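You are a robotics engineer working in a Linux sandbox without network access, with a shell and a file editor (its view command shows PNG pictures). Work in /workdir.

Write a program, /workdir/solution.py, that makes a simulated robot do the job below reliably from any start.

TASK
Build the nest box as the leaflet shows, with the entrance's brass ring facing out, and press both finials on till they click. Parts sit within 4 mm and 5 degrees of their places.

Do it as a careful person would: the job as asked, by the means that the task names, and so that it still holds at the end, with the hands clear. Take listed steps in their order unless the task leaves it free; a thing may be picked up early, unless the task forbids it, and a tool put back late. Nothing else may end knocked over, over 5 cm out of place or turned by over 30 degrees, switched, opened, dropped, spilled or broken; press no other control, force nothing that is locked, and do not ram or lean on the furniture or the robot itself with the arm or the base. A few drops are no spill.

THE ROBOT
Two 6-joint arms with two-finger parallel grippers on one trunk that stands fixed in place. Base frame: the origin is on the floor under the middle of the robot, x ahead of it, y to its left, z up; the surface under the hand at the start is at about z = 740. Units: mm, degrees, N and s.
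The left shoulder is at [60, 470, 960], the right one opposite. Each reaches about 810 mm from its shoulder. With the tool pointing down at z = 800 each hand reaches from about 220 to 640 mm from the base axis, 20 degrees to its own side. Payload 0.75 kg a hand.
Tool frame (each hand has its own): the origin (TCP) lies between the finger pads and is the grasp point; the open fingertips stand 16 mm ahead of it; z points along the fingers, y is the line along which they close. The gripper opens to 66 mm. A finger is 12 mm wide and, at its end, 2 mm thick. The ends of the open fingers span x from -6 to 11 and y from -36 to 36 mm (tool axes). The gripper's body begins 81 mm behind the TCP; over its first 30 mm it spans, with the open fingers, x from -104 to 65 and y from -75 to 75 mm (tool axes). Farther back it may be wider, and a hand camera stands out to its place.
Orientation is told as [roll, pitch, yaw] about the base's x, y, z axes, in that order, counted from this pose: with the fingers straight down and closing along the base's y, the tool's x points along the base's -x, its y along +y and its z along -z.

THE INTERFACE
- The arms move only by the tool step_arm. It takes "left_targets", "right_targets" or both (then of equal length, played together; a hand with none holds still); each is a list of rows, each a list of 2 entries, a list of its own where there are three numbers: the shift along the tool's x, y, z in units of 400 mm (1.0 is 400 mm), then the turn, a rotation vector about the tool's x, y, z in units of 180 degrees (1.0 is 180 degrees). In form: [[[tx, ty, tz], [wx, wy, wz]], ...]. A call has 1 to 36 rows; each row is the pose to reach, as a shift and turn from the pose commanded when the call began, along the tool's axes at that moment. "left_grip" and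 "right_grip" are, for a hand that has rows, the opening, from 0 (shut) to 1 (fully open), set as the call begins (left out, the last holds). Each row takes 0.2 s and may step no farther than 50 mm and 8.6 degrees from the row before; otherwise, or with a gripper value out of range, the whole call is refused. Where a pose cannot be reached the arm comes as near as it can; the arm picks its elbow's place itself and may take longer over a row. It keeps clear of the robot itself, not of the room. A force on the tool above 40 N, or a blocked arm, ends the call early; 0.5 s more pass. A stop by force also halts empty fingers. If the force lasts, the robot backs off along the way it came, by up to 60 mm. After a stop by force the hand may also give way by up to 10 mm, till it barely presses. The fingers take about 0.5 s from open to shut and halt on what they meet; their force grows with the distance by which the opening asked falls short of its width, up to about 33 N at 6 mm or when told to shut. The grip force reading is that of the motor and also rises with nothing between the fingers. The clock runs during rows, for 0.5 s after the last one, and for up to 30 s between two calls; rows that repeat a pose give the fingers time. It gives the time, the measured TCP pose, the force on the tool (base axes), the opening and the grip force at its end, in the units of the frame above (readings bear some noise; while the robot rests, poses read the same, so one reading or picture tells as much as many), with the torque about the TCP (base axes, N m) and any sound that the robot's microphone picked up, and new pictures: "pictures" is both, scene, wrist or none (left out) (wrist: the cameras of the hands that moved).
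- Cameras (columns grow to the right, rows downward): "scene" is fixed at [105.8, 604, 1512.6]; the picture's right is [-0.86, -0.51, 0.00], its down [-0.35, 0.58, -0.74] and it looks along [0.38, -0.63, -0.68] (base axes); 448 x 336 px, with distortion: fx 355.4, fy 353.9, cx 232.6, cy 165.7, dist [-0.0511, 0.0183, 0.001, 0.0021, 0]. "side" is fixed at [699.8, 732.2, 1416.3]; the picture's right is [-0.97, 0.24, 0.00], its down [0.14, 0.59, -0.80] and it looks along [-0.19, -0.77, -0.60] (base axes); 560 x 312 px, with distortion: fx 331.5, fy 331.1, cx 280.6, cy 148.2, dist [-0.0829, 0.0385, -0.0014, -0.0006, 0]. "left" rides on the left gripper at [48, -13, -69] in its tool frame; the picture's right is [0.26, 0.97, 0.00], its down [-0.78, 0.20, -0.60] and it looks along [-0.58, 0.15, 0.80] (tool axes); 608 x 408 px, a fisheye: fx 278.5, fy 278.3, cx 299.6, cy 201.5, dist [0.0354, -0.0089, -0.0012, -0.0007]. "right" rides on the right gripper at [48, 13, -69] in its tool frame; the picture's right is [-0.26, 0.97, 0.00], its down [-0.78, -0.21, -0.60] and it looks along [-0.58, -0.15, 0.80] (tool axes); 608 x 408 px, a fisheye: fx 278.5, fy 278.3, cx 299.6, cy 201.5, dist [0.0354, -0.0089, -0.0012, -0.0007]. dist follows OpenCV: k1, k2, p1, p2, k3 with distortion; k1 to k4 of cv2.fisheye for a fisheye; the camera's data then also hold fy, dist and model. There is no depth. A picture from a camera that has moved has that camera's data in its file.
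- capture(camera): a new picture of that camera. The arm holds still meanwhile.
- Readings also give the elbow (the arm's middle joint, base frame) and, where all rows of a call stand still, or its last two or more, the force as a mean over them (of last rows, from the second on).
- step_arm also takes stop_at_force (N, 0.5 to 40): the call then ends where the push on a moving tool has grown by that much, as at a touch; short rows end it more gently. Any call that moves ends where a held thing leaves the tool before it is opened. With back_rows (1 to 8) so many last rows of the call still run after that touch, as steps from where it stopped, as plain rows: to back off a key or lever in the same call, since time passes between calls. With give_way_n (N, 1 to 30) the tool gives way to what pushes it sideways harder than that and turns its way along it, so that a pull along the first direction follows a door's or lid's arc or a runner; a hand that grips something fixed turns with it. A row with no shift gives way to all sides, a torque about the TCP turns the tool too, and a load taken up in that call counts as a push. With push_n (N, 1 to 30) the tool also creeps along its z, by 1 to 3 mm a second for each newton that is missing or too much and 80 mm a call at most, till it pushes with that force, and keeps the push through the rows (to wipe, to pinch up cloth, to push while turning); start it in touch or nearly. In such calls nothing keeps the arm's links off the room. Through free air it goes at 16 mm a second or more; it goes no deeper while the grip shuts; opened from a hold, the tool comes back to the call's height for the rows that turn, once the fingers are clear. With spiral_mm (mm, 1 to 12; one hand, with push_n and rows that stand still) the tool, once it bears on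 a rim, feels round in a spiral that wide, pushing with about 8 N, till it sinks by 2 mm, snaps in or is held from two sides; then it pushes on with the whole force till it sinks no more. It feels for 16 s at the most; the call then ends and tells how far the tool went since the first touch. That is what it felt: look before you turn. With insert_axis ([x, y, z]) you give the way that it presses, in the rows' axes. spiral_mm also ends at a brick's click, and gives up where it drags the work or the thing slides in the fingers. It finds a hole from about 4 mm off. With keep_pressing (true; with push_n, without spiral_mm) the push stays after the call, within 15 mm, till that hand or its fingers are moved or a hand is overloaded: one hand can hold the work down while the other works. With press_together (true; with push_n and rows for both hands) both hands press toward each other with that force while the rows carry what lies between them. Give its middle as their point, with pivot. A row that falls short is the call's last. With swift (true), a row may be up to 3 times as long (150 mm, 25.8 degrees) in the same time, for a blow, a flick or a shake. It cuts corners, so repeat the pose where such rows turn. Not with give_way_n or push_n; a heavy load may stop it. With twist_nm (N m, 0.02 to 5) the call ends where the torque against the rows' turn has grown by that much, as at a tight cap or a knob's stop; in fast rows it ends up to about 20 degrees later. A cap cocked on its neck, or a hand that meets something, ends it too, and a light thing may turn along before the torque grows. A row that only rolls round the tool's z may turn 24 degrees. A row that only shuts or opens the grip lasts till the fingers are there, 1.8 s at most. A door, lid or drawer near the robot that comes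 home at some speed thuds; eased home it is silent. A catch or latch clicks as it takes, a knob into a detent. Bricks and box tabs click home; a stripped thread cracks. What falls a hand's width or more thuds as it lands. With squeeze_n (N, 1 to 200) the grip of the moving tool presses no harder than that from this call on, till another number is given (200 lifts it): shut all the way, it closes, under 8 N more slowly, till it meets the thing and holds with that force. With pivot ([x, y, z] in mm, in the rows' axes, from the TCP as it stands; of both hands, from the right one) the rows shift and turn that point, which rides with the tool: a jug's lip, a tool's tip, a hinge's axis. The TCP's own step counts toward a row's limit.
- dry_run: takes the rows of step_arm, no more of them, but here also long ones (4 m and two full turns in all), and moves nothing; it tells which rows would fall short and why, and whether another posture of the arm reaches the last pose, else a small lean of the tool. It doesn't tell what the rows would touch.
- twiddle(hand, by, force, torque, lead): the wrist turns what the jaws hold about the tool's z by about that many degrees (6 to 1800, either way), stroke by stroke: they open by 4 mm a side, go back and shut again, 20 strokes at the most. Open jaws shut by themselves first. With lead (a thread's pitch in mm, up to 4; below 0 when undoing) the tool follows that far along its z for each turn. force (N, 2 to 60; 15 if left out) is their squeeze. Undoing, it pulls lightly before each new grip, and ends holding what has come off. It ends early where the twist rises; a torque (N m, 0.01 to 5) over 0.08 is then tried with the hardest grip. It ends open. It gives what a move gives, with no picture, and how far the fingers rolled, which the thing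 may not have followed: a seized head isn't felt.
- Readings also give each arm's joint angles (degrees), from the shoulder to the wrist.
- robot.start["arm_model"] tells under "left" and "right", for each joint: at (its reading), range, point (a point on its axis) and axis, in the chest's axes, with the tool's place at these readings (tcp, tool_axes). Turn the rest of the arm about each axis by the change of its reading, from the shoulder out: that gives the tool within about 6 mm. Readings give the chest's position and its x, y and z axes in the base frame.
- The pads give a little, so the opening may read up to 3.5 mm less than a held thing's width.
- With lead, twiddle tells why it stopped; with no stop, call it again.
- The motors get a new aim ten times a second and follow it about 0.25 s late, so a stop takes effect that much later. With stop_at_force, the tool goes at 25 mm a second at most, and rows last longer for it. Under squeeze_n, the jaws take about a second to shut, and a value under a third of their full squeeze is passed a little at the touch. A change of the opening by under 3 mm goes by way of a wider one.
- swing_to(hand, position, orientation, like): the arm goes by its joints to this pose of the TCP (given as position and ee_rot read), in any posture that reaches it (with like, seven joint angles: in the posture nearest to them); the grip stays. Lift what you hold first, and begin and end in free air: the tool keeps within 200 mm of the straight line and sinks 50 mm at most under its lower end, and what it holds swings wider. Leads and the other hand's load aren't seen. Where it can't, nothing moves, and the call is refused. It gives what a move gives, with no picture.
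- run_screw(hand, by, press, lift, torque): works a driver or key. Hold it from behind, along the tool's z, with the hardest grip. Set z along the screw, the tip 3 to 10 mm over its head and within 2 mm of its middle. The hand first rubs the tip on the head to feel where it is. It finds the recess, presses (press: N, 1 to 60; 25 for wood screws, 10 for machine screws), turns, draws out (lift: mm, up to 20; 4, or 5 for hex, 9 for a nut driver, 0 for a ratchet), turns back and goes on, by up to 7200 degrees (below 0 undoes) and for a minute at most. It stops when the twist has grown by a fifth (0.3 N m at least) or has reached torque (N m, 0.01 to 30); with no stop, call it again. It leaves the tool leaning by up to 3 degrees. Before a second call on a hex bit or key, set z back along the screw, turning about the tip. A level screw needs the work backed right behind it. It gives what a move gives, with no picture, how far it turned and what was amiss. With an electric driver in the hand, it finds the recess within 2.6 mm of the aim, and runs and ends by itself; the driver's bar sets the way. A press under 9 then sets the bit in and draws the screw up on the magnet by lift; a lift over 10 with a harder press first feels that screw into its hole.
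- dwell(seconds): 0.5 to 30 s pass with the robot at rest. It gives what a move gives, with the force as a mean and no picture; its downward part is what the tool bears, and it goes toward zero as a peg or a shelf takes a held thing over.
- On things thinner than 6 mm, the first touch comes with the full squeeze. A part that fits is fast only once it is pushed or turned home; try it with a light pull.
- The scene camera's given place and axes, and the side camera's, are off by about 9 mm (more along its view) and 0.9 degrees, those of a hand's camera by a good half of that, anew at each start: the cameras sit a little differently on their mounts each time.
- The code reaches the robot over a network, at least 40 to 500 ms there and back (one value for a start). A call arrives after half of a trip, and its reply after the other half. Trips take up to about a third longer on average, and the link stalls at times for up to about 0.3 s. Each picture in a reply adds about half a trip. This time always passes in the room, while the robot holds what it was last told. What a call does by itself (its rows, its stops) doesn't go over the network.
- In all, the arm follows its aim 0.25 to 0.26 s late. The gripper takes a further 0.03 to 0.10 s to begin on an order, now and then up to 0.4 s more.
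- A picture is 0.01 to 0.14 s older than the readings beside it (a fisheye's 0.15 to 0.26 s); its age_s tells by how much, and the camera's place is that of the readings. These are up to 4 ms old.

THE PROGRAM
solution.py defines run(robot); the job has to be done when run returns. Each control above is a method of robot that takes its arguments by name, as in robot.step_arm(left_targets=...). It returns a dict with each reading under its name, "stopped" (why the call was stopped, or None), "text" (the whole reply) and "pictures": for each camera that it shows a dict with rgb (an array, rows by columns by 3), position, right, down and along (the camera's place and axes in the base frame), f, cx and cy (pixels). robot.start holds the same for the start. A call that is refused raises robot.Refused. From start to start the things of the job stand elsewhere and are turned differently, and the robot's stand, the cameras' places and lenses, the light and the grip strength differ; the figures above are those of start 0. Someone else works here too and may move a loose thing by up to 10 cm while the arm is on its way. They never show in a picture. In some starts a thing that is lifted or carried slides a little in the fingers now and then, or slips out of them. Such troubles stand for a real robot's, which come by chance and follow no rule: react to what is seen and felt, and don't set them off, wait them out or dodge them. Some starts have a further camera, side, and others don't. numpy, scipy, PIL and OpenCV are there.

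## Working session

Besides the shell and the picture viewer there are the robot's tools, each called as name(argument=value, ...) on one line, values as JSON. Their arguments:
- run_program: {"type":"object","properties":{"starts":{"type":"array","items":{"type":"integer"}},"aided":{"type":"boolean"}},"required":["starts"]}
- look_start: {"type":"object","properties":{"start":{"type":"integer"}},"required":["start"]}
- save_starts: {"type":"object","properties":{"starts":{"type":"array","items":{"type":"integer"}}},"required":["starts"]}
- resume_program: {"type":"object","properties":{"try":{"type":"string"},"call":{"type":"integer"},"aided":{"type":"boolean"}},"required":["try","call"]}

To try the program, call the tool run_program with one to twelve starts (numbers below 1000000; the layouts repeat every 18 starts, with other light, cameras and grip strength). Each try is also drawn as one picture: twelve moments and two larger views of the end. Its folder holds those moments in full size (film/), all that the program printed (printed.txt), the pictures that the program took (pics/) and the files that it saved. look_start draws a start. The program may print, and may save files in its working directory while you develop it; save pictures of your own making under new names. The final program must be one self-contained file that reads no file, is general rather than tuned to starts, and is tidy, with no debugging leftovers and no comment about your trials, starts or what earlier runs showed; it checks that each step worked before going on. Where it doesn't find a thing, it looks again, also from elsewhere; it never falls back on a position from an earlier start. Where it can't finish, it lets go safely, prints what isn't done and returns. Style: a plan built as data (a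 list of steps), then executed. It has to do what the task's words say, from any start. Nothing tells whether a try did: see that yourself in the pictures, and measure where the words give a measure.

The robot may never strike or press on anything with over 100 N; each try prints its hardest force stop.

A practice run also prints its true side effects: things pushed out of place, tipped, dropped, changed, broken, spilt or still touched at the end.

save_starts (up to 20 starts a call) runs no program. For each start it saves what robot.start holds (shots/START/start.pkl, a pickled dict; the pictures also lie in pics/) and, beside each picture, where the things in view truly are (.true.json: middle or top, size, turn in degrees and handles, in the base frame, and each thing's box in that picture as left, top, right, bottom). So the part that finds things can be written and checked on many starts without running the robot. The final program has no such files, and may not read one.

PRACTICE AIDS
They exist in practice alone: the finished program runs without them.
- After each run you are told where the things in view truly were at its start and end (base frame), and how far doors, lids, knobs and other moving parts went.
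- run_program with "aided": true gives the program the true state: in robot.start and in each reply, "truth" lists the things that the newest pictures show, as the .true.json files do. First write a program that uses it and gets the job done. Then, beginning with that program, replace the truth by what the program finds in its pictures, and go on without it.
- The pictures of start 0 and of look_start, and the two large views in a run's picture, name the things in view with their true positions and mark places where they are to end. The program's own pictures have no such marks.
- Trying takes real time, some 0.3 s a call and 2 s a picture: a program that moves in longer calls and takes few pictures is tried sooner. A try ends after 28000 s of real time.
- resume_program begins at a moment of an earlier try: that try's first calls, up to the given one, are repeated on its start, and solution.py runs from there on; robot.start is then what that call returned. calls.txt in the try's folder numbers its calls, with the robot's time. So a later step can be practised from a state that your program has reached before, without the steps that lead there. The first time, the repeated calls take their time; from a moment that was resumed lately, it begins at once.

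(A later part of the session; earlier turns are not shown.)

```bash
cd /workdir; cat src/e_find.py src/h_scout.py
```

```text
# ---------------------------------------------------------------- finding things

RACKS = {'post rack': ('post', [(x, 0, 20) for x in (-97.5, -32.5, 32.5, 97.5)], (-14, -14, 0), (14, 14, 140)),
         'wall rack': ('wall', [(0, y, 8) for y in (-75, -25, 25, 75)], (-47.5, -4, 20), (47.5, 4, 139)),
         'roof rack': ('roof', [(0, y, 8) for y in (-25, 25)], (-88, -5, 20), (88, 5, 110))}
LYING = {'perch': 6.6, 'gable': 0.0, 'ridge': 0.0, 'finial': 0.0}
ANYWHERE = np.array([[180, -600], [880, -600], [880, 650], [180, 650]], np.float32)


def footprint(shape, *poses):
    return cv2.convexHull(np.vstack([apply(T, shape.corners)[:, :2] for T in poses]).astype(np.float32))[:, 0]


def apart(a, b):
    """About how far two convex outlines lie apart; below 0 where they overlap."""
    ways = unit(np.vstack([np.roll(outline, 1, 0) - outline for outline in (a, b)])[:, ::-1] * [1, -1])
    a, b = a @ ways.T, b @ ways.T
    return np.maximum(a.min(0) - b.max(0), b.min(0) - a.max(0)).max()


def depth_in(outline, points):
    """How far each point lies inside the convex outline."""
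    inward = unit(np.roll(outline, -1, 0) - outline)[:, ::-1] * [-1, 1]
    return (points[..., :2] @ inward.T - (outline * inward).sum(1)).min(-1)


def table_grid(step, low=ANYWHERE.min(0), high=ANYWHERE.max(0)):
    return np.moveaxis(np.mgrid[low[0]:high[0]:step, low[1]:high[1]:step, TABLE:TABLE + 1][..., 0], 0, -1)


class View:
    """A picture and its readings. For each colour, a map tells where that colour is, where the bare table is, and
    where nothing can be told."""

    def __init__(self, arm, shot, reply):
        self.arm, self.shot, self.reply = arm, shot, reply
        self.tone = np.log(cv2.GaussianBlur(shot.rgb.astype(np.float32), (0, 0), 0.8) + 8)

    def settle(self, world):
        """Notes where the camera is and blanks what is already known."""
        arm, shot = self.arm, self.shot
        self.back = inv(arm.camera()).astype(np.float32)
        self.open = np.zeros(shot.rgb.shape[:2], np.float32)
        cv2.circle(self.open, shot.centre.astype(int), 292, 1, -1)
        for shape, back, margin in world.screens(arm):
            self.blank(shape, inv(back), 3 if margin < 0 else 12)
        pixels = self.pixels(table_grid(12, (330, -400), (640, 450)))
        tones = shot.sample(self.tone, pixels)[shot.sample(self.open, pixels) > 0.9]
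        if len(tones) > 60:
            arm.table_tone = np.median(tones[tones[:, 0] - tones[:, 1] < np.percentile(tones[:, 0] - tones[:, 1], 70)], 0)
        r, g, b = np.moveaxis(self.tone - arm.table_tone, -1, 0)
        warm, blue, light = r - g, b - g, (r + g + b) / 3
        self.colours = {'table': (np.abs(warm) < 0.08) & (blue < 0.05) & (light < 0.33) & (light > -0.8),
                        'white': (np.abs(warm - 0.05) < 0.08) & (light > 0.33), 'teal': warm < -0.2,
                        'wood': (warm > 0.13) & (warm < 0.62), 'red': warm > 0.62}

    def blank(self, shape, T, margin):
        for corners in shape.hulls:
            ends = apply(T, corners)
            points = np.vstack([(ends + (ends[:, None] - ends) * part).reshape(-1, 3) for part in (0.25, 0.5)] + [ends])
            points = points[points[:, 2] > 0.25 * norm(points)]
            if len(points):
                hull = cv2.convexHull(self.shot.project(points).astype(np.int32))
                cv2.fillConvexPoly(self.open, hull, 0)
                cv2.polylines(self.open, [hull], True, 0, margin)

    def pixels(self, points):
        return self.shot.project(points.astype(np.float32) @ self.back[:3, :3].T + self.back[:3, 3]).astype(np.float32)

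    def liking(self, colour):
        return self.open * (np.where(self.colours[colour], 1, -0.3) - 0.9 * self.colours['table']).astype(np.float32)


def table_outline(views):
    grid = table_grid(6)
    votes = sum(view.shot.sample(view.open * (view.colours['table'] - np.float32(0.3)), view.pixels(grid))
                for view in views)
    labels = cv2.connectedComponents(cv2.morphologyEx((votes > 0.5).astype(np.uint8), cv2.MORPH_OPEN, np.ones((5, 5))))[1]
    bare = (labels > 0) & (np.bincount(labels.ravel())[labels] > 150)
    if not bare.any():
        raise Trouble('the table is not in sight')
    return cv2.convexHull(grid[bare][:, :2].astype(np.float32))[:, 0]


class Likeness:
    """What a thing looks like as it rests on the table; it looks the same again after a turn by period."""

    def __init__(self, shape, colour, period, rest=np.eye(4), coloured=slice(None)):
        self.shape, self.colour, self.period, self.rest = shape, colour, period, rest
        hulls = shape.hulls[coloured]
        random, sizes = np.random.default_rng(0), np.array([ConvexHull(h).area for h in hulls])
        picks = [hulls[i] for i in random.choice(len(hulls), 60, p=sizes / sizes.sum())]
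        self.inner = np.array([random.dirichlet(np.full(len(h), 1.5 / len(h))) @ h * 0.8 + 0.2 * h.mean(0) for h in picks])
        outline = footprint(shape, rest)
        ways = circle((0, 0, 0), UP, 1, 16)[:, :2]
        self.halo = apply(inv(rest), np.pad(outline[(outline @ ways.T).argmax(0)] + 12 * ways, ((0, 0), (0, 1))))
        self.step = float(np.clip(shape.radius / 11, 6, 18))

    def poses(self, spots):
        """The poses for rows of x, y and yaw."""
        T = np.tile(pose((0, 0, TABLE)), (len(spots), 1, 1))
        c, s = np.cos(np.radians(spots[:, 2])), np.sin(np.radians(spots[:, 2]))
        T[:, :2, 3], T[:, 0, 0], T[:, 1, 1], T[:, 1, 0], T[:, 0, 1] = spots[:, :2], c, c, s, -s
        return (T @ self.rest).astype(np.float32)

    def pixels(self, view, spots, points):
        T = self.poses(spots)
        return view.pixels(points.astype(np.float32) @ T[:, :3, :3].transpose(0, 2, 1) + T[:, None, :3, 3])

    def by_colour(self, views, spots, count=60):
        return np.array([view.shot.sample(view.like, self.pixels(view, spots, self.inner[:count])).mean(1)
                         for view in views])

    def rate(self, views, spots, blur):
        """For each view and spot, how well the colour and the edges agree, and how much bare table lies around."""
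        colour, edges, halo = self.by_colour(views, spots), [], []
        for view in views:
            eye = apply(inv(view.back @ self.poses(spots[:1])[0]), np.zeros(3))
            points, tangents, _ = self.shape.outline(eye, 0.01)
            if blur < 4:
                keep = ~self.shape.hides(eye, points)
                points, tangents = points[keep], tangents[keep]
            pick = np.linspace(0, len(points) - 1, 90).astype(int)
            pixels, ends = (self.pixels(view, spots, points[pick] + k * tangents[pick]) for k in (0, 1))
            u, v = np.moveaxis(unit(ends - pixels), -1, 0)
            grain = view.shot.sample(view.shot.grain(blur), pixels)
            agree = (grain[..., 0] * (v * v - u * u) - grain[..., 1] * 2 * u * v) * blur ** 0.5
            edges.append((agree * view.shot.sample(view.open, pixels)).mean(1))
            halo.append(view.shot.sample(view.open * view.colours['table'], self.pixels(view, spots, self.halo)).mean(1))
        return colour, np.array(edges), np.array(halo)

    def score(self, views, spots, blur):
        colour, edges, halo = self.rate(views, spots, blur)
        return (colour + 2 * edges + 0.5 * halo).sum(0)

    def hunt(self, views, table, taken=()):
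        """The best pose on the table clear of the outlines taken, its score, and its best marks in any one view."""
        for view in views:
            view.like = view.liking(self.colour)
        table = cv2.convexHull(cv2.boxPoints(cv2.minAreaRect(table)))[:, 0]
        spots = table_grid(self.step, table.min(0), table.max(0)).reshape(-1, 3) * [1, 1, 0]
        spots = spots[depth_in(table, spots) > 14]
        for outline in taken:
            spots = spots[depth_in(outline, spots) < 0]
        yaws = np.arange(0, self.period, math.degrees(self.step / self.shape.radius))
        rough = np.max([self.by_colour(views, spots + [0, 0, yaw], 8).sum(0) for yaw in yaws[::1 + len(yaws) // 5]], 0)
        spots = spots[np.argsort(-rough)[:min(300, (rough > 0.1).sum())]]
        if not len(spots):
            return None, 0, np.zeros(3)
        spots = (spots[:, None] + np.outer(yaws, UP)).reshape(-1, 3)
        spots = spots[np.argsort(-self.by_colour(views, spots, 20).sum(0))[:1200]]
        spots = spots[np.argsort(-self.score(views, spots, 4))]
        found, random = [], np.random.default_rng(0)
        size = np.array([1, 1, 57 / self.shape.radius]) * self.step
        while len(spots) and len(found) < 6:
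            best = spots[0]
            spots = spots[norm((spots - best) / size) > 2.5]
            for share in (0.6, 0.3, 0.12):
                tries = np.vstack([best, best + share * size * random.normal(size=(80, 3))])
                scores = self.score(views, tries, 2)
                best = tries[scores.argmax()]
            found.append((scores.max(), best))
        score, best = max(found, key=lambda option: option[0])
        marks = np.array(self.rate(views, best[None], 2))[..., 0]
        return self.poses(best[None])[0].astype(float), score, marks[:, (marks[0] + 2 * marks[1]).argmax()]


def rack_likeness(name):
    kind, places, low, high = RACKS[name]
    shape = Shape().box(SHAPES[name].low, SHAPES[name].high)
    for place in np.array(places):
        shape.box(place + low, place + high)
    return Likeness(shape.finish(), 'teal' if kind == 'roof' else 'wood', 180, coloured=slice(kind == 'roof', None))


def house_likeness(floor, parts):
    """The floor board with the parts that sit on it, turned by less than an eighth of a turn from how it stood."""
    shape, roofs = Shape().join(floor.shape, np.eye(4)), sum(part.kind == 'roof' for part in parts)
    for part in sorted(parts, key=lambda part: part.kind == 'roof'):
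        shape.join(part.shape, part.local)
    return Likeness(shape.finish(), 'teal' if roofs else 'wood', 90, pose(R=rz(yaw_of(floor.pose()) - 45)),
                    slice(-roofs, None))


PANEL = Shape().prism([(-76, 0), (-73, 0), (79, 264), (76, 264)], -215, 215, axes=(0, 2, 1)).finish(40)
LIKENESS = {name: rack_likeness(name) for name in RACKS} | {
    'leaflet': Likeness(PANEL, 'white', 360), 'floor': Likeness(SHAPES['floor'], 'wood', 90),
    'gable': Likeness(SHAPES['gable'], 'wood', 180), 'ridge': Likeness(SHAPES['ridge'], 'white', 180),
    'finial': Likeness(SHAPES['finial'], 'red', 1),
    'perch': Likeness(SHAPES['perch'], 'wood', 360, pose((9, 0, LYING['perch'])))}


# ---------------------------------------------------------------- looking around

STOCK = {'leaflet': 1, 'post rack': 1, 'wall rack': 1, 'roof rack': 1, 'ridge': 1, 'gable': 2, 'finial': 2, 'perch': 1}
LOOKOUTS = [(280, 270, 1070, 10, -12, 0), (370, 90, 1040, 50, 35, 160), (540, 130, 1030, 35, 45, 160),
            (660, 300, 1030, 15, 45, 160)]
NOWHERE = pose((0, 0, -5000))


class Scout(Driver):

    @property
    def floor(self):
        return self.world.of_kind('floor')[0]

    def park(self, arm):
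        goal = arm.solve(aim((300, -330 * arm.side, 1090), 25 * arm.side, 15))
        if travel_length(goal - arm.q) > 60:
            self.travel(arm, goal)

    def reach(self, arm, tools, width=None):
        """Goes to the first of these poses of the tool; the other arm makes way for them all."""
        world, other = self.world, self.world.other(arm)
        postures = [self.joints(arm, T) for T in tools]
        if not other.held:
            standing = [body for body in world.bodies if body is not arm.held]
            room, direct = Room(world, other, standing, postures), Room(world, arm, standing)
            ends = [(arm.q, direct.gap_at(arm.q, OPEN))]
            if room.gap_at(other.q, OPEN) < 15 or not direct.passable(arm.q, postures[0], OPEN, ends):
                self.park(other)
        self.travel(arm, postures[0], width)

    def face(self, arm, points, distance, cost, **wishes):
        """Takes the arm to a good place to see the points from; tells whether it has one."""
        q = vantage(self.world, arm, points, distance, cost, **wishes)
        if q is not None:
            self.travel(arm, q, OPEN)
        return q is not None

    def review(self, views):
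        """Takes in the pictures once more, with all that is known by now; yields each in its turn."""
        world = self.world
        for arm in world.arms:
            world.cov[arm.slot, arm.slot] += np.diag(0.2 * ARM_DOUBT) ** 2
        for view in views:
            world.read(view.reply)
            world.see(view.arm, view.shot)
            view.settle(world)
            yield view
        world.read(self.reply)
        world.table = table_outline(views)

    def hunt(self, likeness, views):
        """The pose of a thing of this likeness that is not yet known, or None."""
        taken = [footprint(body.shape, body.pose()) for body in self.world.bodies if body.middle()[2] > 0]
        T, _, (colour, edges, _) = likeness.hunt(views, self.world.table, taken)
        note('  hunt', likeness.colour, colour, edges)
        return T if colour + 2 * edges > (0.6 if likeness.shape is PANEL else 1.15) else None

    def take_stock(self, kinds, views):
        world = self.world
        for kind in kinds:
            for _ in range(STOCK[kind] - len(world.of_kind(kind))):
                T = self.hunt(LIKENESS[kind], views)
                if T is None:
                    break
                found = [world.add(kind, T, found_doubt(kind))]
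                if kind in RACKS:
                    found += [world.add(RACKS[kind][0], pose(place), [0.7, 0.7, 0.3, 0.5, 0.5, 1], found[0])
                              for place in RACKS[kind][1]]
                for view, body in itertools.product(views, found):
                    view.blank(body.shape, view.back @ body.pose(), 5)

    def find_floor(self, views):
        options = [(*LIKENESS['floor'].hunt([view], self.world.table)[:2], view) for view in views]
        T, score, view = max(options, key=lambda option: option[1])
        if score > 1.8:
            self.world.add('floor', T @ pose(R=rz(-90 * round(yaw_of(T) / 90))), ON_TABLE * [25, 25, 1, 1, 1, 5])
            views.sort(key=lambda other: other is not view)

    def groove_marks(self, view, post):
        """How well each quarter turn of the post suits this picture."""
        local, marks = post.local, []
        for yaw in range(0, 360, 90):
            post.local = local @ pose(R=rz(yaw))
            trace = self.world.traces(view.arm, view.shot, [post]).get(post)
            strengths = view.shot.crossings(trace.pixels, trace.normals, 1)[1][:, 0] if trace else np.zeros(0)
            marks.append((strengths ** 2 / (strengths ** 2 + 100) - 0.4).sum())
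        post.local = local
        return np.array(marks)

    def ring_marks(self, view, wall):
        """For each face of the wall, how much this picture speaks for a brass ring: it is yellower than the wood."""
        marks = []
        for y in (-4.5, 4.5):
            points = apply(wall.pose(), [circle((0, y, 102), (0, 1, 0), radius, 24) for radius in (20, 31)])
            pixels = view.pixels(points)
            shown = (view.shot.inside(pixels) & ~self.world.hidden(view.arm, np.vstack(points)).reshape(2, -1)).all(0)
            yellow = view.shot.sample(view.tone, pixels) @ [0.5, 0.5, -1]
            shown &= norm(pixels[0] - pixels[1]) > 3
            marks.append(((yellow[0] - yellow[1]) / 0.15 - 0.4).clip(-0.6, 1)[shown].sum())
        return np.array(marks)

    def tell_apart(self, views):
        """Finds which way the posts' grooves face, and which wall is the entrance and where its ring is."""
        world = self.world
        posts, walls = world.of_kind('post'), world.of_kind('wall')
        grooves, rings = np.zeros((len(posts), 4)), np.zeros((len(walls), 2))
        for view in self.review(views):
            grooves += [self.groove_marks(view, post) for post in posts]
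            rings += [self.ring_marks(view, wall) for wall in walls]
        note('votes', *(grooves - grooves.max(1)[:, None]), *rings)
        for post, marks in zip(posts, grooves):
            world.relabel(post, 'post', 90 * marks.argmax())
        for number, face in sorted(np.ndindex(rings.shape), key=lambda index: -rings[index]):
            if rings.max() > 25:
                break
            T = walls[number].pose() @ pose((0, 0, 102), rz(180 * face))
            arm, ring = world.arms[int(T[1, 3] < 0)], apply(T, circle((0, -5, 0), (0, 1, 0), 20, 8))
            if self.face(arm, ring, 220, lambda way: 100 * abs(way @ T[:3, 1] - 0.7)):
                view = self.look(arm)
                view.settle(world)
                rings += [self.ring_marks(view, wall) for wall in walls]
        if rings.max() <= 15:
            raise Trouble('could not tell which wall is the entrance')
        number, face = np.unravel_index(rings.argmax(), rings.shape)
        world.relabel(walls[number], 'entrance', 180 * face)

    def further_views(self, views):
        """Yields new pictures of the spots on the table that the views show least."""
        world = self.world
        spots = table_grid(40).reshape(-1, 3)
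        spots = spots[depth_in(world.table, spots) > 20]
        for body in world.bodies:
            if body.middle()[2] > 0:
                spots = spots[depth_in(footprint(body.shape, body.pose()), spots) < -10]
        while len(spots):
            shown = sum(view.shot.sample(view.open, view.pixels(spots[None]))[0] for view in views)
            spot = spots[(shown + (spots[:, 0] - 500).clip(0) / 150).argmin()]
            spots = spots[norm(spots - spot) > 130]
            view = self.inspect(spot)
            if view:
                yield view

    def inspect(self, spot, *questions):
        """A picture of this spot of the table from well above, or None."""
        for arm in sorted(self.world.arms, key=lambda arm: norm(arm.shoulder - spot)):
            if not arm.held:
                if not self.world.other(arm).held:
                    self.park(self.world.other(arm))
                if self.face(arm, spot, 290, lambda way: 60 * (1 + way[2])):
                    view = self.look(arm, *questions)
                    view.settle(self.world)
                    return view
        return None

    def survey(self):
        """Finds all the parts, and with them how the arms and their cameras truly stand."""
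        world = self.world
        world.forget()
        views = [self.photo(arm) for arm in world.arms]
        for arm in world.arms:
            self.park(world.other(arm))
            for x, y, z, heading, tilt, roll in LOOKOUTS:
                self.travel(arm, arm.solve(aim((x, -y * arm.side, z), heading * arm.side, tilt, roll * arm.side), -3))
                views.append(self.photo(arm))
        self.identify(views)

    def identify(self, views):
        world = self.world
        list(self.review(views))
        for view in itertools.chain([None], itertools.islice(self.further_views(views), 10)):
            views += [view] if view else []
            if not world.of_kind('floor'):
                self.find_floor(views)
                list(self.review(views))
            self.take_stock(['leaflet', *RACKS], views)
            if all(world.of_kind(kind) for kind in RACKS) and not world.of_kind('entrance'):
                self.tell_apart(views)
            self.take_stock(STOCK, views)
            missing = [kind for kind, count in (STOCK | {'floor': 1}).items()
                       if kind != 'leaflet' and len(world.of_kind(kind)) < count]
            if not missing:
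                list(self.review(views))
                return
        raise Trouble('could not find: ' + ', '.join(missing))

    def audit(self, view):
        """Marks the loose things that the picture should show and does not."""
        world = self.world
        doubtful = [body for body in world.of_kind('floor', *LYING)
                    if body.holder is None and body.marks.seen > 15 and body.fit < 0.55]
        if doubtful:
            view.settle(world)
        for body in doubtful:
            likeness, T = LIKENESS[body.kind], body.pose()
            points = apply(T, likeness.inner)
            body.local = NOWHERE
            pixels = view.pixels(points)
            pixels = pixels[view.shot.inside(pixels) & ~world.hidden(view.arm, points)]
            body.local = T
            if len(pixels) > 25:
                body.lost |= view.shot.sample(view.colours['table'].astype(np.float32), pixels[None]).mean() > 0.4

    def relocate(self, part):
        """Finds a thing anew that is not where it was."""
        world, before = self.world, part.pose()
        riders = [body for body in world.bodies if body.holder is part]
        likeness = house_likeness(part, riders) if riders else LIKENESS[part.kind]
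        for arm in world.arms:
            if arm.tool()[2, 3] < TABLE + 130 and not arm.held:
                self.glide(arm, shifted(arm.tool(), UP * 70))
        first = self.inspect(before[:3, 3] * [1, 1, 0] + UP * TABLE)
        world.put(part, NOWHERE, ON_TABLE)
        views = []
        for view in filter(None, itertools.chain([first], itertools.islice(self.further_views(views), 10))):
            view.settle(world)
            views.append(view)
            T = self.hunt(likeness, views)
            if T is not None:
                world.lay(part, T @ pose(R=rz(likeness.period * round(yaw_of(inv(T) @ before) / likeness.period))))
                world.see(view.arm, view.shot)
                part.lost = False
                note('RELOCATED', part.kind, before[:3, 3], part.pose()[:3, 3], part.fit)
                return
        raise Hopeless('could not find the %s again' % part.kind)
```

```bash
cd /workdir; cat src/f_paths.py src/g_drive.py; sed -n 170,180p src/d_world.py
```

```text
# ---------------------------------------------------------------- free paths

BEAM = Shape().box((-200, -650, 700), (175, 650, 830), edges=False).finish(40)


def gap_between(a, A, b, B, within):
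    if norm(apply(A, a.middle) - apply(B, b.middle)) > a.radius + b.radius + within:
        return within
    T = inv(B) @ A
    corners = apply(T, a.corners)
    if (corners.min(0) > b.high + within).any() or (corners.max(0) < b.low - within).any():
        return within
    return min(b.gap(apply(T, a.skin), within), a.gap(apply(inv(T), b.skin), within))


class Room:
    """What one arm has to keep clear of. others lists the other arm's postures; load is what rides with the tool."""

    def __init__(self, world, arm, ignore=(), others=None, planned=()):
        self.arm = arm
        bodies = [body for body in world.bodies if body not in ignore]
        self.things = [(body.shape, body.pose(), 0.0) for body in bodies if body.carrier() is not arm]
        self.things += [(BEAM, np.eye(4), 10.0), *planned]
        self.load = [(body.shape, inv(arm.tool()) @ body.pose()) for body in bodies if body.carrier() is arm]
        other = world.other(arm)
        for q in [other.q] if others is None else others:
            self.things += [(shape, T, 20.0) for shape, T in other.bulk(q, other.width)]
            if others and other.held:
                self.things.append((other.held.shape, other.tool(q) @ other.held.local, 20.0))
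        self.middles = np.array([apply(T, shape.middle) for shape, T, _ in self.things])
        self.radii = np.array([shape.radius + extra for shape, _, extra in self.things])

    def gap(self, movers, within=30.0, enough=-1e9):
        for shape, T in movers:
            within = min(within, (shape.corners @ T[2, :3]).min() + T[2, 3] - TABLE)
            for i in np.nonzero(norm(self.middles - apply(T, shape.middle)) < self.radii + shape.radius + within)[0]:
                thing, place, extra = self.things[i]
                within = min(within, gap_between(shape, T, thing, place, max(0.0, within + extra)) - extra)
                if within < enough:
                    return within
        return within

    def gap_at(self, q, width, within=30.0, enough=-1e9):
        T = self.arm.tool(q)
        movers = [(shape, T @ local) for shape, local in self.load] + self.arm.bulk(q, width)
        return self.gap(movers, within, enough)

    def passable(self, a, b, width, ends):
        """Whether the straight way in joint space is free; less room is asked for near the tight ends."""
        length, gone = max(1.0, travel_length(b - a)), 0.0
        while gone < length:
            q = a + (b - a) * gone / length
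            needed = min([28.0 if self.load else 18.0] + [gap - 3 + 0.12 * travel_length(q - end) for end, gap in ends])
            gap = self.gap_at(q, width, 60.0, needed)
            if gap < needed or self.arm.outreach(q) < min(90.0, self.arm.outreach(a) - 1):
                return False
            gone += max(8.0, gap - needed + 8)
        return True

    def tighten(self, way, width, ends):
        """Draws the way's corners in, as far as it stays free."""
        for share, i in itertools.product((1, 0.5, 0.5, 0.3), range(1, len(way) - 1)):
            q = way[i] + share * ((way[i - 1] + way[i + 1]) / 2 - way[i])
            if self.passable(way[i - 1], q, width, ends) and self.passable(q, way[i + 1], width, ends):
                way[i] = q
        return way

    def route(self, start, goal, width):
        """Joint angles to pass through on a free way to goal."""
        arm, random = self.arm, np.random.default_rng(0)
        ends = [(q, self.gap_at(q, width)) for q in (start, goal)]
        trees = [[[start]], [[goal]]]
        if self.passable(start, goal, width, ends):
            return [goal]
        for attempt in range(260):
            mine, theirs = trees[attempt % 2], trees[1 - attempt % 2]
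            branch = mine[0 if attempt < 8 else random.integers(len(mine))]
            if attempt < 8:
                q = arm.solve(shifted(arm.tool(branch[-1]), UP * (50 + 45 * (attempt // 2))))
            else:
                q = branch[-1] + random.uniform(0, 0.7) * (theirs[0][0] - branch[-1]) * random.integers(2)
                q = np.clip(q + random.normal([0, -12, 0, 0, 0, 0], [8, 12, 12, 12, 15, 12]), LOWEST, HIGHEST)
            if q is None or not self.passable(branch[-1], q, width, ends):
                continue
            mine.append(branch + [q])
            for other in sorted(theirs, key=lambda way: travel_length(np.diff([q] + way[::-1], axis=0)).sum())[:3]:
                if self.passable(q, other[-1], width, ends):
                    way = mine[-1] + other[::-1]
                    way = way[::-1] if attempt % 2 else way
                    return (way if attempt < 8 else self.tighten(way, width, ends))[1:]
        note('  no way', *ends[0], *ends[1], len(trees[0]), len(trees[1]))
        raise Trouble('no free way for the %s arm' % arm.name)


def travel_length(change):
    """About how far the hand's outermost point goes with this change of the joints."""
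    return norm(change * LEVER) * 1.2


def vantage(world, arm, points, distance, cost, shun=(), others=None):
    """Joint angles from which the arm's camera sees the points well. cost rates the direction of view."""
    points = np.atleast_2d(points)
    centre, eye = points.mean(0), arm.mount()[:3, 3]
    straight = math.degrees(math.atan2(*(centre - arm.shoulder)[1::-1]))
    ray = unit([-0.36, 0.1 * -arm.side, 1.0])
    options = []
    for heading, tilt, roll in itertools.product(range(-80, 81, 20), range(-15, 76, 15), (0, 150, -150, 75, -75)):
        R = aim((0, 0, 0), straight + heading, tilt, roll)[:3, :3]
        if all(R @ ray @ old < 0.94 for old in shun):
            far = np.array([1.0, 1.3, 1.7, 2.3])
            tools = np.array([pose(centre - R @ (eye + ray * distance * k), R) for k in far])
            prices = 30 * (far - 1) + arm.strain(tools) + cost(R @ ray)
            options += [(price + travel_length(q - arm.q) / 60, q)
                        for price, q in zip(prices, arm.solve_all(tools)) if price < math.inf]
    room, best = Room(world, arm, others=others), (math.inf, None)
    for price, q in sorted(options, key=lambda option: option[0])[:400]:
        if price > best[0]:
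            break
        if room.gap_at(q, OPEN, 25.0, 24.0) > 24:
            hidden = world.hidden(arm, points, arm.camera(q))
            best = min(best, (price + 120 * hidden.mean(), q), key=lambda option: option[0])
    return best[1]
# ---------------------------------------------------------------- driving the arms

FRICTION = np.array([0.16, 1.1, 0.33, 0.25, 0.25, 0.2])
RUN, LEAST_RUN = 16.0, np.array([0.35, 0.6, 0.5, 0.0, 0.5, 0.0])
STIFFNESS = np.array([2.0, 2.6, 4.6, 0.9, 0.9, 0.9])


def miss_of(T, goal):
    return np.concatenate([goal[:3, 3] - T[:3, 3], turn_of(goal[:3, :3] @ T[:3, :3].T)])


def stray(T, goal, points, axis):
    """How far the points, which ride with the tool, lie from where they would be at goal: across axis and along it."""
    off = apply(T @ inv(goal), points).reshape(-1, 3) - points
    return norm(off - np.outer(off @ axis, axis)).max(), (off @ axis).min()


class Driver:
    """Moves the arms. Each joint trails its command by its friction, so the command leads by that much."""

    def __init__(self, robot):
        self.robot, self.world = robot, World(robot.start)
        self.reply, self.sounds = robot.start, []

    def call(self, name, **arguments):
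        self.reply = getattr(self.robot, name)(**arguments)
        self.world.read(self.reply)
        self.sounds.append(str(self.reply.get('heard')))
        return self.reply

    def send(self, arm, commands, width=None, rest=0, **extra):
        """Plays joint commands as rows; tells whether they all ran."""
        rows, before = [], arm.command
        for q in commands:
            step = inv(arm.chain(before)[2]) @ arm.chain(q)[2]
            count = int(max(norm(step[:3, 3]) / 42, norm(turn_of(step)) / 7.5, np.abs(q - before).max() / 12)) + 1
            rows += list(np.linspace(before, q, count + 1)[1:])
            before = q
        rows += [before] * rest
        for part in np.array_split(rows, 1 + (len(rows) - 1) // 36):
            back = inv(arm.chain(arm.command)[2])
            targets = [twist_of(back @ arm.chain(q)[2]) for q in part]
            arguments = {arm.name + '_targets': [[(t[:3] / 400).tolist(), (t[3:] / 180).tolist()] for t in targets]}
            if width is not None:
                arguments[arm.name + '_grip'] = min(1.0, width / OPEN)
            reply = self.call('step_arm', **arguments, **extra)
            arm.command = part[-1]
            short = reply['stopped'] or any('out of reach' in key for key in reply)
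            if short:
                arm.command, arm.heading = arm.q.copy(), np.zeros(6)
            if arm.held and not self.holds(arm):
                raise Trouble('the %s left the fingers' % arm.held.kind)
            if short:
                return False
        return True

    @staticmethod
    def holds(arm):
        return arm.width > 0.4 * arm.grip.width

    def follow(self, arm, path, width=None, rest=0, trust=0.8):
        """Takes the joints through the angles in path, and learns by the share trust from where they end."""
        commands, mark = [], arm.command - arm.heading * FRICTION
        for q in path:
            going = np.abs(q - mark) > 0.15
            arm.heading = np.where(going, np.sign(q - mark), arm.heading)
            mark = np.where(going, q, mark)
            commands.append(q + arm.heading * FRICTION)
        if not self.send(arm, commands, width, rest):
            return False
        arm.command = arm.command + trust * (arm.q + arm.heading * FRICTION - arm.command)
        return True

    def travel(self, arm, goal, width=None, tries=3):
        """Goes to the joint angles goal through free air."""
        wide = arm.width if width is None else max(width, arm.width)
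        way = [arm.q] + Room(self.world, arm).route(arm.q, goal, wide)
        path = []
        for a, b in zip(way, way[1:]):
            count = 2 + int(max(travel_length(b - a) / 38, np.abs(b - a).max() / 7))
            part = np.arange(1, count + 1) / count
            path += list(a + (b - a) * (part - 0.6 * np.sin(2 * math.pi * part) / (2 * math.pi))[:, None])
        if not self.follow(arm, path, width, rest=1):
            # A nearly straight arm takes its own friction for a push.
            if not tries or arm.q[2] > 50:
                raise Trouble('the %s arm was stopped on its way' % arm.name)
            self.travel(arm, goal, width, tries - 1)

    @staticmethod
    def joints(arm, T):
        q = arm.solve(T, -5)
        if q is None:
            raise Trouble('the %s arm cannot reach' % arm.name)
        return q

    def line(self, arm, start, goal, step):
        count = 1 + int(max(norm(goal[:3, 3] - start[:3, 3]), 3 * norm(turn_of(inv(start) @ goal))) / step - 0.01)
        return [self.joints(arm, blend(start, goal, i / count)) for i in range(1, count + 1)]

    def glide(self, arm, goal, step=12.0, start=None, **how):
        """Takes the tool straight to the pose goal."""
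        return self.follow(arm, self.line(arm, arm.tool() if start is None else start, goal, step), **how)

    def run_up(self, arm, goal, axis, trust, point=None, past=0.0):
        """Backs off and comes along axis to goal, or so far past it, in even steps, so that each joint stops alike
        every time. Joints that would hardly move are set early and then kept still."""
        q = self.joints(arm, goal)
        rates = arm.rates(q, goal[:3, 3] if point is None else point) * np.repeat([1, 3], 3)[:, None]
        wanted = np.append(RUN * axis, np.zeros(3))
        way = np.linalg.lstsq(rates, wanted, rcond=0.01)[0]
        idle = np.abs(way) < LEAST_RUN
        aside = idle * LEAST_RUN * np.sign(rates.T @ wanted + [20, 0, 0, 0, 0, 0])
        way = np.linalg.lstsq(rates * ~idle, wanted, rcond=0.01)[0]
        first = RUN - min(past, 0.0)
        lefts = np.append(first, np.linspace(first, -past, 1 + round((first + past) / 4))) / RUN
        path = [q - way * left - aside * max(0, 1 - max(0, i - 1) / 2) for i, left in enumerate(lefts)]
        self.follow(arm, path, trust=trust)

    def push(self, arm, force, point):
        """Commands the joints so far past where they are that the tool presses with this force at point."""
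        torque = np.degrees(arm.rates(arm.q, point)[:3].T @ force) / 1000
        arm.heading = np.where(np.abs(torque) > 0.6 * FRICTION * STIFFNESS, np.sign(torque), 0)
        goal = arm.q + arm.heading * FRICTION + torque / STIFFNESS
        self.send(arm, np.linspace(arm.command, goal, 4)[1:], rest=1)

    def relax(self, arm):
        arm.heading = np.zeros(6)
        self.send(arm, [arm.q])

    def grip(self, arm, width):
        self.send(arm, [], width, rest=3)

    def photo(self, arm):
        return View(arm, Shot(self.robot.capture(camera=arm.name)['pictures'][arm.name]), self.reply)

    def look(self, arm, *questions):
        view = self.photo(arm)
        self.world.weigh(arm, view.shot, questions, lambda other: self.photo(other).shot)
        return view
    """Has the body come to rest a little off its place?"""
    return Question(body, 0.55, level_frame(body), [(0 * UP, np.array([2, 2, 5, 1, 1, 1]) * k) for k in (1, 2)])


def slid(part, enough=0.85):
    """Has the held part slid in the fingers since it was taken, along them or by its weight?"""
    down, back = unit(-part.holder.tool()[2, :3] * [1, 0, 1]), PAD - apply(part.local @ part.holder.grip.T, PAD)
    shifts = [far * UP for far in (-10, 0, 9, 18, 27)] + [far * down for far in (9, 18, 27) if down[2] < 0.93]
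    return Question(part, enough, pad_frame(part), [(back + way, SLIDE) for way in shifts] + [(0 * UP, 2.2 * SLIDE)])
```

```bash
cd /workdir; cat src/i_grips.py src/k_plan.py
```

```text
# ---------------------------------------------------------------- grips and places

X, Y = np.eye(3)[:2]


class Grip:
    """The tool's pose in a part's frame. A loose grip will only do to bring the part nearer."""

    def __init__(self, T, width, price, loose, spare):
        self.T, self.width, self.price, self.loose = T, width, price, loose
        self.open, self.loosed = min(OPEN, width + spare), width + 8


def pinches(point, closing, ahead, tilts, width, price=0.0, loose=False, spare=16):
    grips = []
    for tilt, y in itertools.product(tilts, (closing, -closing)):
        z = turn(closing * tilt) @ ahead
        T = pose(point, np.array([np.cross(y, z), y, z]).T) @ pose(-PAD)
        grips.append(Grip(T, width, price + (tilt / 40) ** 2, loose, spare))
    return grips


def around(point, tilts, width, **how):
    return [g for yaw in range(0, 360, 15) for g in pinches(point, rz(yaw) @ Y, -UP, tilts, width, **how)]


TILTS = (0, 12, -12, 24, -24, 36, -36, 48, -48, 60, -60, 72, -72)
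WALL_GRIPS = [g for x, z in itertools.product((0, 12, -12, 24, -24), (110, 119, 129))
              for g in pinches((x, 0, z), Y, -UP, TILTS, 8, (x / 16) ** 2 + ((z - 110) / 11) ** 2)]
WALL_GRIPS += [g for x in (36, -36) for g in pinches((x, 0, 119), Y, -UP, TILTS, 8, 2, loose=True)]
GRIPS = {
    'post': [g for closing, z in itertools.product((X, Y), (106, 72, 128))
             for g in pinches((0, 0, z), closing, -UP, TILTS, 28, abs(z - 106) / 12, loose=z > 110)],
    'wall': WALL_GRIPS, 'entrance': WALL_GRIPS,
    'gable': pinches((0, 0, 42), Y, -UP, TILTS, 24) + around((0, 0, 84), (20, 40, 60), 7.7, price=3, loose=True),
    'roof': [g for end, inset in itertools.product((1, -1), (4, 12))
             for g in pinches((0, 0, 55 + end * (55 - inset)), Y, -end * UP, TILTS, 10, 1 - inset / 12)],
    'ridge': [g for x in (0, 25, -25, 65, -65)
              for g in pinches((x, 0, 14), Y, -UP, TILTS, 46, (x / 25) ** 2, loose=abs(x) > 30)],
    'finial': around((0, 0, 13), (0, 15, 30, 45, 60), 22),
    'perch': pinches((-19, 0, 4), Y, -UP, (-14, -24, -36), 13.2)
    + pinches((-19, 0, 4), Y, -UP, (0, 18, 36, -50), 13.2, loose=True),
    'floor': [g for quarter, y in itertools.product(range(0, 360, 90), (PITCH, -PITCH))
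              for g in pinches(rz(quarter) @ [72, y, 18], rz(quarter) @ X, -UP, (0, 12, -12, 24, -24), 16, spare=8)],
}
GRIPS = {kind: [g for g in grips if gap_between(SHAPES['palm'], g.T, SHAPES[kind], np.eye(4), 12) > 10]
         for kind, grips in GRIPS.items()}
HALF_TURN = [np.eye(4), pose(R=rz(180))]
SAME = {
    'floor': [np.eye(4)], 'post': [np.eye(4)], 'entrance': [np.eye(4)], 'wall': HALF_TURN, 'gable': HALF_TURN,
    'ridge': HALF_TURN, 'roof': HALF_TURN + [pose((0, 0, 110), rx(180)) @ T for T in HALF_TURN],
    'finial': [pose(R=rz(a)) for a in range(0, 360, 15)], 'perch': [pose(R=rx(a)) for a in range(0, 360, 15)],
}


class Place:
    """Where a part sits in the floor board's frame. It goes in along axis by depth; its points meet parts of the
    kind onto. It may be let go while it is short of its seat by slack."""

    def __init__(self, kind, T, axis, depth, points, onto, slack=3.2):
        self.kind, self.T, self.axis, self.depth, self.onto, self.slack = kind, T, unit(axis), depth, onto, slack
        self.mouth = apply(T, points) - self.axis * depth

    def at(self, out):
        return shifted(self.T, -self.axis * out)

    def frame(self, world):
        """The floor board's pose, bent to suit where the mating parts truly stand."""
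        floor = world.of_kind('floor')[0]
        mates = [body for body in world.of_kind(self.onto) if body.home is not None]
        if not mates:
            return floor.pose()
        mates = [min(mates, key=lambda body: norm(apply(body.home, body.shape.middle) - p)) for p in self.mouth]
        found = np.array([apply(mate.local @ inv(mate.home), p) for mate, p in zip(mates, self.mouth)])
        R = turn(np.degrees(np.cross(unit(self.mouth[-1] - self.mouth[0]), unit(found[-1] - found[0]))))
        return floor.pose() @ pose(found.mean(0), R) @ pose(-self.mouth.mean(0))


class Berth(Place):
    """The slot in a rack that a part came from."""

    def __init__(self, kind, rack, T):
        points = [(0, 0, -16)] if kind == 'post' else [(46, 0, 0), (-46, 0, 0)]
        super().__init__(kind, T, -UP, 16 if kind == 'post' else 20, points, None)
        self.rack = rack

    def frame(self, world):
        return self.rack.pose()


def post_place(x, y):
    return Place('post', pose((x * PITCH, y * PITCH, 18), rz(math.degrees(math.atan2(y, x)) + 135)), -UP, 16,
                 [(0, 0, -16)], None)


def wall_place(kind, yaw):
    return Place(kind, pose(R=rz(yaw)) @ pose((0, -PITCH, 18)), -UP, 140, [(46, 0, 0), (-46, 0, 0)], 'post')


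def gable_place(x):
    return Place('gable', pose((x * PITCH, 0, 158), rz(90)), -UP, 12, [(PITCH, 0, 0), (-PITCH, 0, 0)], 'post')


def roof_place(y):
    out, up = unit([0, y, 1]), unit([0, -y, 1])
    T = pose([0, y * 53.9, 190.1] + 5 * out - 55 * up, np.array([np.cross(out, up), out, up]).T)
    return Place('roof', T, -out, 15, [(PITCH, -5, 55), (-PITCH, -5, 55)], 'gable')


def finial_place(x):
    return Place('finial', pose((x * PITCH, 0, 251)), -UP, 10, [(0, 0, 0)], 'gable')


PERCH_PLACE = Place('perch', pose((-60, 0, 78)), X, 16, [(16, 0, 0)], 'entrance')
RIDGE_PLACE = Place('ridge', pose((0, 0, 229)), -UP, 32, [(PITCH, 0, 0), (-PITCH, 0, 0)], 'gable', slack=7)
HOUSE = Shape().box((-95, -80, 0), (80, 80, 160), edges=False).prism(
    [(-100, 150), (100, 150), (0, 270)], -88, 88, axes=(1, 2, 0), edges=False).finish(15)
REACH_BACK, LIFT, HOVER = 50.0, 40.0, 4.5


def backed(T, part=1.0):
    """Where the hand waits before it takes the grip T, and where it goes after letting go."""
    T = np.array(T)
    way = unit(0.6 * (UP - T[..., 2:3, 1] * T[..., :3, 1]) - T[..., :3, 2])
    T[..., :3, 3] += part * REACH_BACK * way
    return T


class Station:
    """Where a hand takes or leaves a part. Each of the ways is a row of the part's poses that ends at rest. With a
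    site, the hand also keeps clear of the house that is to stand there."""

    def __init__(self, world, part, ways, tight=False, site=None):
        self.world, self.part, self.ways, self.tight, self.site = world, part, np.array(ways), tight, site
        self.grips, self.known, self.rooms = GRIPS[part.kind], {}, {}
        tools = self.ways[:, ::-1, None] @ np.array([grip.T for grip in self.grips])
        self.tools = np.concatenate([tools, backed(tools[:, :1], 0.4), backed(tools[:, :1])], 1)
        self.price = {arm: arm.strain(self.tools).max(1) for arm in world.arms}

    def room(self, arm):
        if arm not in self.rooms:
            planned = [] if self.site is None else [(HOUSE, self.site, 0.0)]
            self.rooms[arm] = Room(self.world, arm, [self.part], (), planned)
        return self.rooms[arm]

    def fits(self, arm, T, width):
        room, hand = self.room(arm), arm.hand(T, width)
        if self.tight and self.part.kind == 'roof':
            # The lower finger stays against the board as the hand opens, and may just brush the other board.
            hand = arm.hand(T, 5.0)
        return room.gap(hand[:2], 2.0, 0.8) >= 0.8 and room.gap(hand[2:] + arm.links(arm.solve(T)), 9.0, 8.0) >= 8

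    def free(self, arm, way, number):
        """Whether the arm and its hand are clear of everything with this grip."""
        if (arm, way, number) not in self.known:
            grip = self.grips[number]
            width = grip.loosed if self.tight else grip.open
            self.known[arm, way, number] = all(self.fits(arm, T, width) for T in self.tools[way, :, number])
        return self.known[arm, way, number]


def resting(world, part, T, site=None):
    return Station(world, part, [[shifted(T, UP * LIFT) @ same, T @ same] for same in SAME[part.kind]], site=site)


def seat(world, part, place, frame):
    outs = (place.depth + HOVER + RUN, place.depth / 2, 0)
    return Station(world, part, [[frame @ place.at(out) @ same for out in outs] for same in SAME[part.kind]], True)


Move = collections.namedtuple('Move', 'price part arm grip way')


def firm(arm, grip):
    return not grip.loose


def anyhow(arm, grip):
    return True


def prices(source, target, allowed):
    return np.array([source.price[arm][0] + target.price[arm]
                     + [grip.price if allowed(arm, grip) else np.inf for grip in source.grips]
                     for arm in source.world.arms])


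def moves(source, target, allowed=firm, limit=1000):
    """Yields the moves from source to target in one grip, the best first."""
    total = prices(source, target, allowed)
    for index in np.argsort(total, None)[:min(limit, np.isfinite(total).sum())]:
        side, way, number = np.unravel_index(index, total.shape)
        arm = source.world.arms[side]
        if source.free(arm, 0, number) and target.free(arm, way, number):
            yield Move(total[side, way, number], source.part, arm, source.grips[number], way)


def cheapest(*arguments):
    return next(moves(*arguments), None)


def arms_apart(T, *both):
    """Whether the arms of two moves keep clear of each other while both grip the part at T."""
    ours, theirs = (move.arm.bulk(move.arm.solve(T @ move.grip.T), move.grip.open) for move in both)
    return all(gap_between(*a, *b, 21) > 20 for a, b in itertools.product(ours, theirs))


def passing(source, target, allowed):
    """The price, the two moves and the pose in the air by which a part goes from one hand to the other."""
    world, part, options = source.world, source.part, []
    rolls = (90, -90) if part.kind == 'roof' else (0,)
    for x, z, roll, yaw in itertools.product((300, 370), (900, 980, 1060), rolls, range(0, 360, 30)):
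        T = pose((x, 0, z), rz(yaw) @ rx(roll)) @ pose(-part.shape.middle)
        if source.room(world.arms[0]).gap([(part.shape, T)]) > 25:
            air = Station(world, part, [[T]])
            least = prices(source, air, anyhow).min((1, 2))[::-1] + prices(air, target, allowed).min((1, 2))
            options.append((least.min(), world.arms[1 - least.argmin()], air, T))
    best = (math.inf, None, None, None)
    for least, giver, air, T in sorted(options, key=lambda option: option[0]):
        if least + 2 >= best[0]:
            break
        takes = moves(air, target, lambda arm, grip: arm is not giver and allowed(arm, grip), 150)
        for second in itertools.islice(takes, 6):
            gives = moves(source, air, lambda arm, grip: arm is giver
                          and norm(apply(grip.T, PAD) - apply(second.grip.T, PAD)) > 34, 60)
            first = next((move for move in gives if arms_apart(T, move, second)), None)
            if first and first.price + second.price < best[0]:
                best = (first.price + second.price, first, second, T)
    return best


# ---------------------------------------------------------------- room on the table

SITE, SITE_YAW = np.array([365.0, 45.0]), -5.0


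def on_table(world, outline, margin):
    return depth_in(world.table, outline).min() >= margin


def site_for(world):
    """Where both arms can work on the floor board, with its mortises over the table and nothing fixed in its way."""
    floor, best = world.of_kind('floor')[0], (math.inf, None)
    outlines = [footprint(body.shape, body.pose()) for body in world.of_kind('leaflet', *RACKS)]
    yaw = max(SITE_YAW, yaw_of(floor.pose()) - 25)
    for x, y in itertools.product(range(330, 500, 5), range(-60, 121, 5)):
        T = pose((x, y, TABLE), rz(yaw))
        if on_table(world, apply(T, np.pad(CORNERS, ((0, 0), (0, 1)))), 8):
            there, swept = footprint(floor.shape, T), footprint(floor.shape, floor.pose(), T)
            price = (((x, y) - SITE) ** 2 / [600, 400]).sum()
            price += sum(max(0.0, 25 - apart(outline, there)) ** 2 / 30 + 100 * (apart(outline, swept) < 0)
                         for outline in outlines)
            best = min(best, (price, T), key=lambda option: option[0])
    if best[1] is None:
        raise Trouble('no room on the table to build')
    return best[1]


def in_way(world, part, site, swept):
    """Whether a loose part lies where the floor board has to pass, or too near the site to be taken later."""
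    outline = footprint(part.shape, part.pose())
    if apart(outline, swept) < 12:
        return True
    if apart(outline, footprint(HOUSE, site)) > 90:
        return False
    later = resting(world, part, part.pose(), site)
    move = cheapest(later, later, anyhow)
    return move is None or move.price > 6


def free_spots(world, part, area):
    """Poses on the table where the part would lie clear of the area and of all else, the handiest first."""
    others = [footprint(body.shape, body.pose()) for body in world.bodies if body is not part] + [area]
    yaws = {'finial': [0], 'perch': [-40, -10, 20]}.get(part.kind, range(0, 180, 30))
    spots = []
    for x, y, yaw in itertools.product(range(250, 641, 30), range(-570, 631, 30), yaws):
        T = pose((x, y, TABLE - part.shape.low[2]), rz(yaw))
        outline = footprint(part.shape, T)
        if math.hypot(x - 60, abs(y) - 470) < 640 and on_table(world, outline, 10):
            if all(apart(outline, other) > 22 for other in others):
                room = min(apart(outline, other) for other in others)
                spots.append((norm(T[:2, 3] - part.middle()[:2]) / 200 + 80 / room, T))
    return sorted(spots, key=lambda spot: spot[0])


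def staging(world, part, place, frame, area):
    """The price, a move that sets the part down where it can well be taken for its place, and that spot."""
    source, target = resting(world, part, part.pose()), seat(world, part, place, frame)
    spots, rated, detour = free_spots(world, part, area), [], 12
    for price, T in spots[:80] + spots[80::1 + len(spots) // 160]:
        spot = resting(world, part, T, frame)
        least = price + prices(source, spot, anyhow).min() + min(detour, prices(spot, target, firm).min())
        rated.append((least, price, spot, T))
    best = (math.inf, None, None)
    for least, price, spot, T in sorted(rated, key=lambda option: option[0]):
        if least + 1 >= best[0]:
            break
        first = cheapest(source, spot, anyhow, 200)
        if first:
            second = cheapest(spot, target, firm, 200)
            price += first.price + min(detour, second.price if second else detour)
            best = min(best, (price, first, T @ SAME[part.kind][first.way]), key=lambda option: option[0])
    return best




# ---------------------------------------------------------------- the plan

PLACES = [
    ('far right post', post_place(1, -1)), ('far left post', post_place(1, 1)),
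    ('near right post', post_place(-1, -1)), ('near left post', post_place(-1, 1)),
    ('right wall', wall_place('wall', 0)), ('back wall', wall_place('wall', 90)), ('left wall', wall_place('wall', 180)),
    ('entrance wall', wall_place('entrance', -90)), ('perch', PERCH_PLACE),
    ('back gable', gable_place(1)), ('front gable', gable_place(-1)),
    ('left roof board', roof_place(1)), ('right roof board', roof_place(-1)), ('ridge bar', RIDGE_PLACE),
    ('back finial', finial_place(1)), ('front finial', finial_place(-1)),
]
PLAN = [
    ('find the parts', Builder.survey),
    ('bring the floor board within reach', Builder.prepare, [place for _, place in PLACES]),
    *[('fit the ' + name, Builder.fit, place) for name, place in PLACES],
    ('take the hands clear', Builder.retire),
]
TRIES = 6


def carry_out(builder, skill, *arguments):
    for attempt in range(TRIES):
        try:
            if attempt:
                builder.recover()
            builder.find_lost()
            return skill(builder, *arguments)
        except (Trouble, builder.robot.Refused) as trouble:
            note('TROUBLE', trouble)
            if attempt == TRIES - 1 or isinstance(trouble, Hopeless):
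                raise


def run(robot):
    builder = Builder(robot)
    for number, (_, *step) in enumerate(PLAN):
        try:
            carry_out(builder, *step)
        except Exception as trouble:
            note('GIVE UP', __import__('traceback').format_exc())
            builder.give_up()
            print('Stopped:', trouble)
            print('Not done:', '; '.join(step[0] for step in PLAN[number:]))
            return
        note('STEP', number)
    print('The nest box is built.')
```

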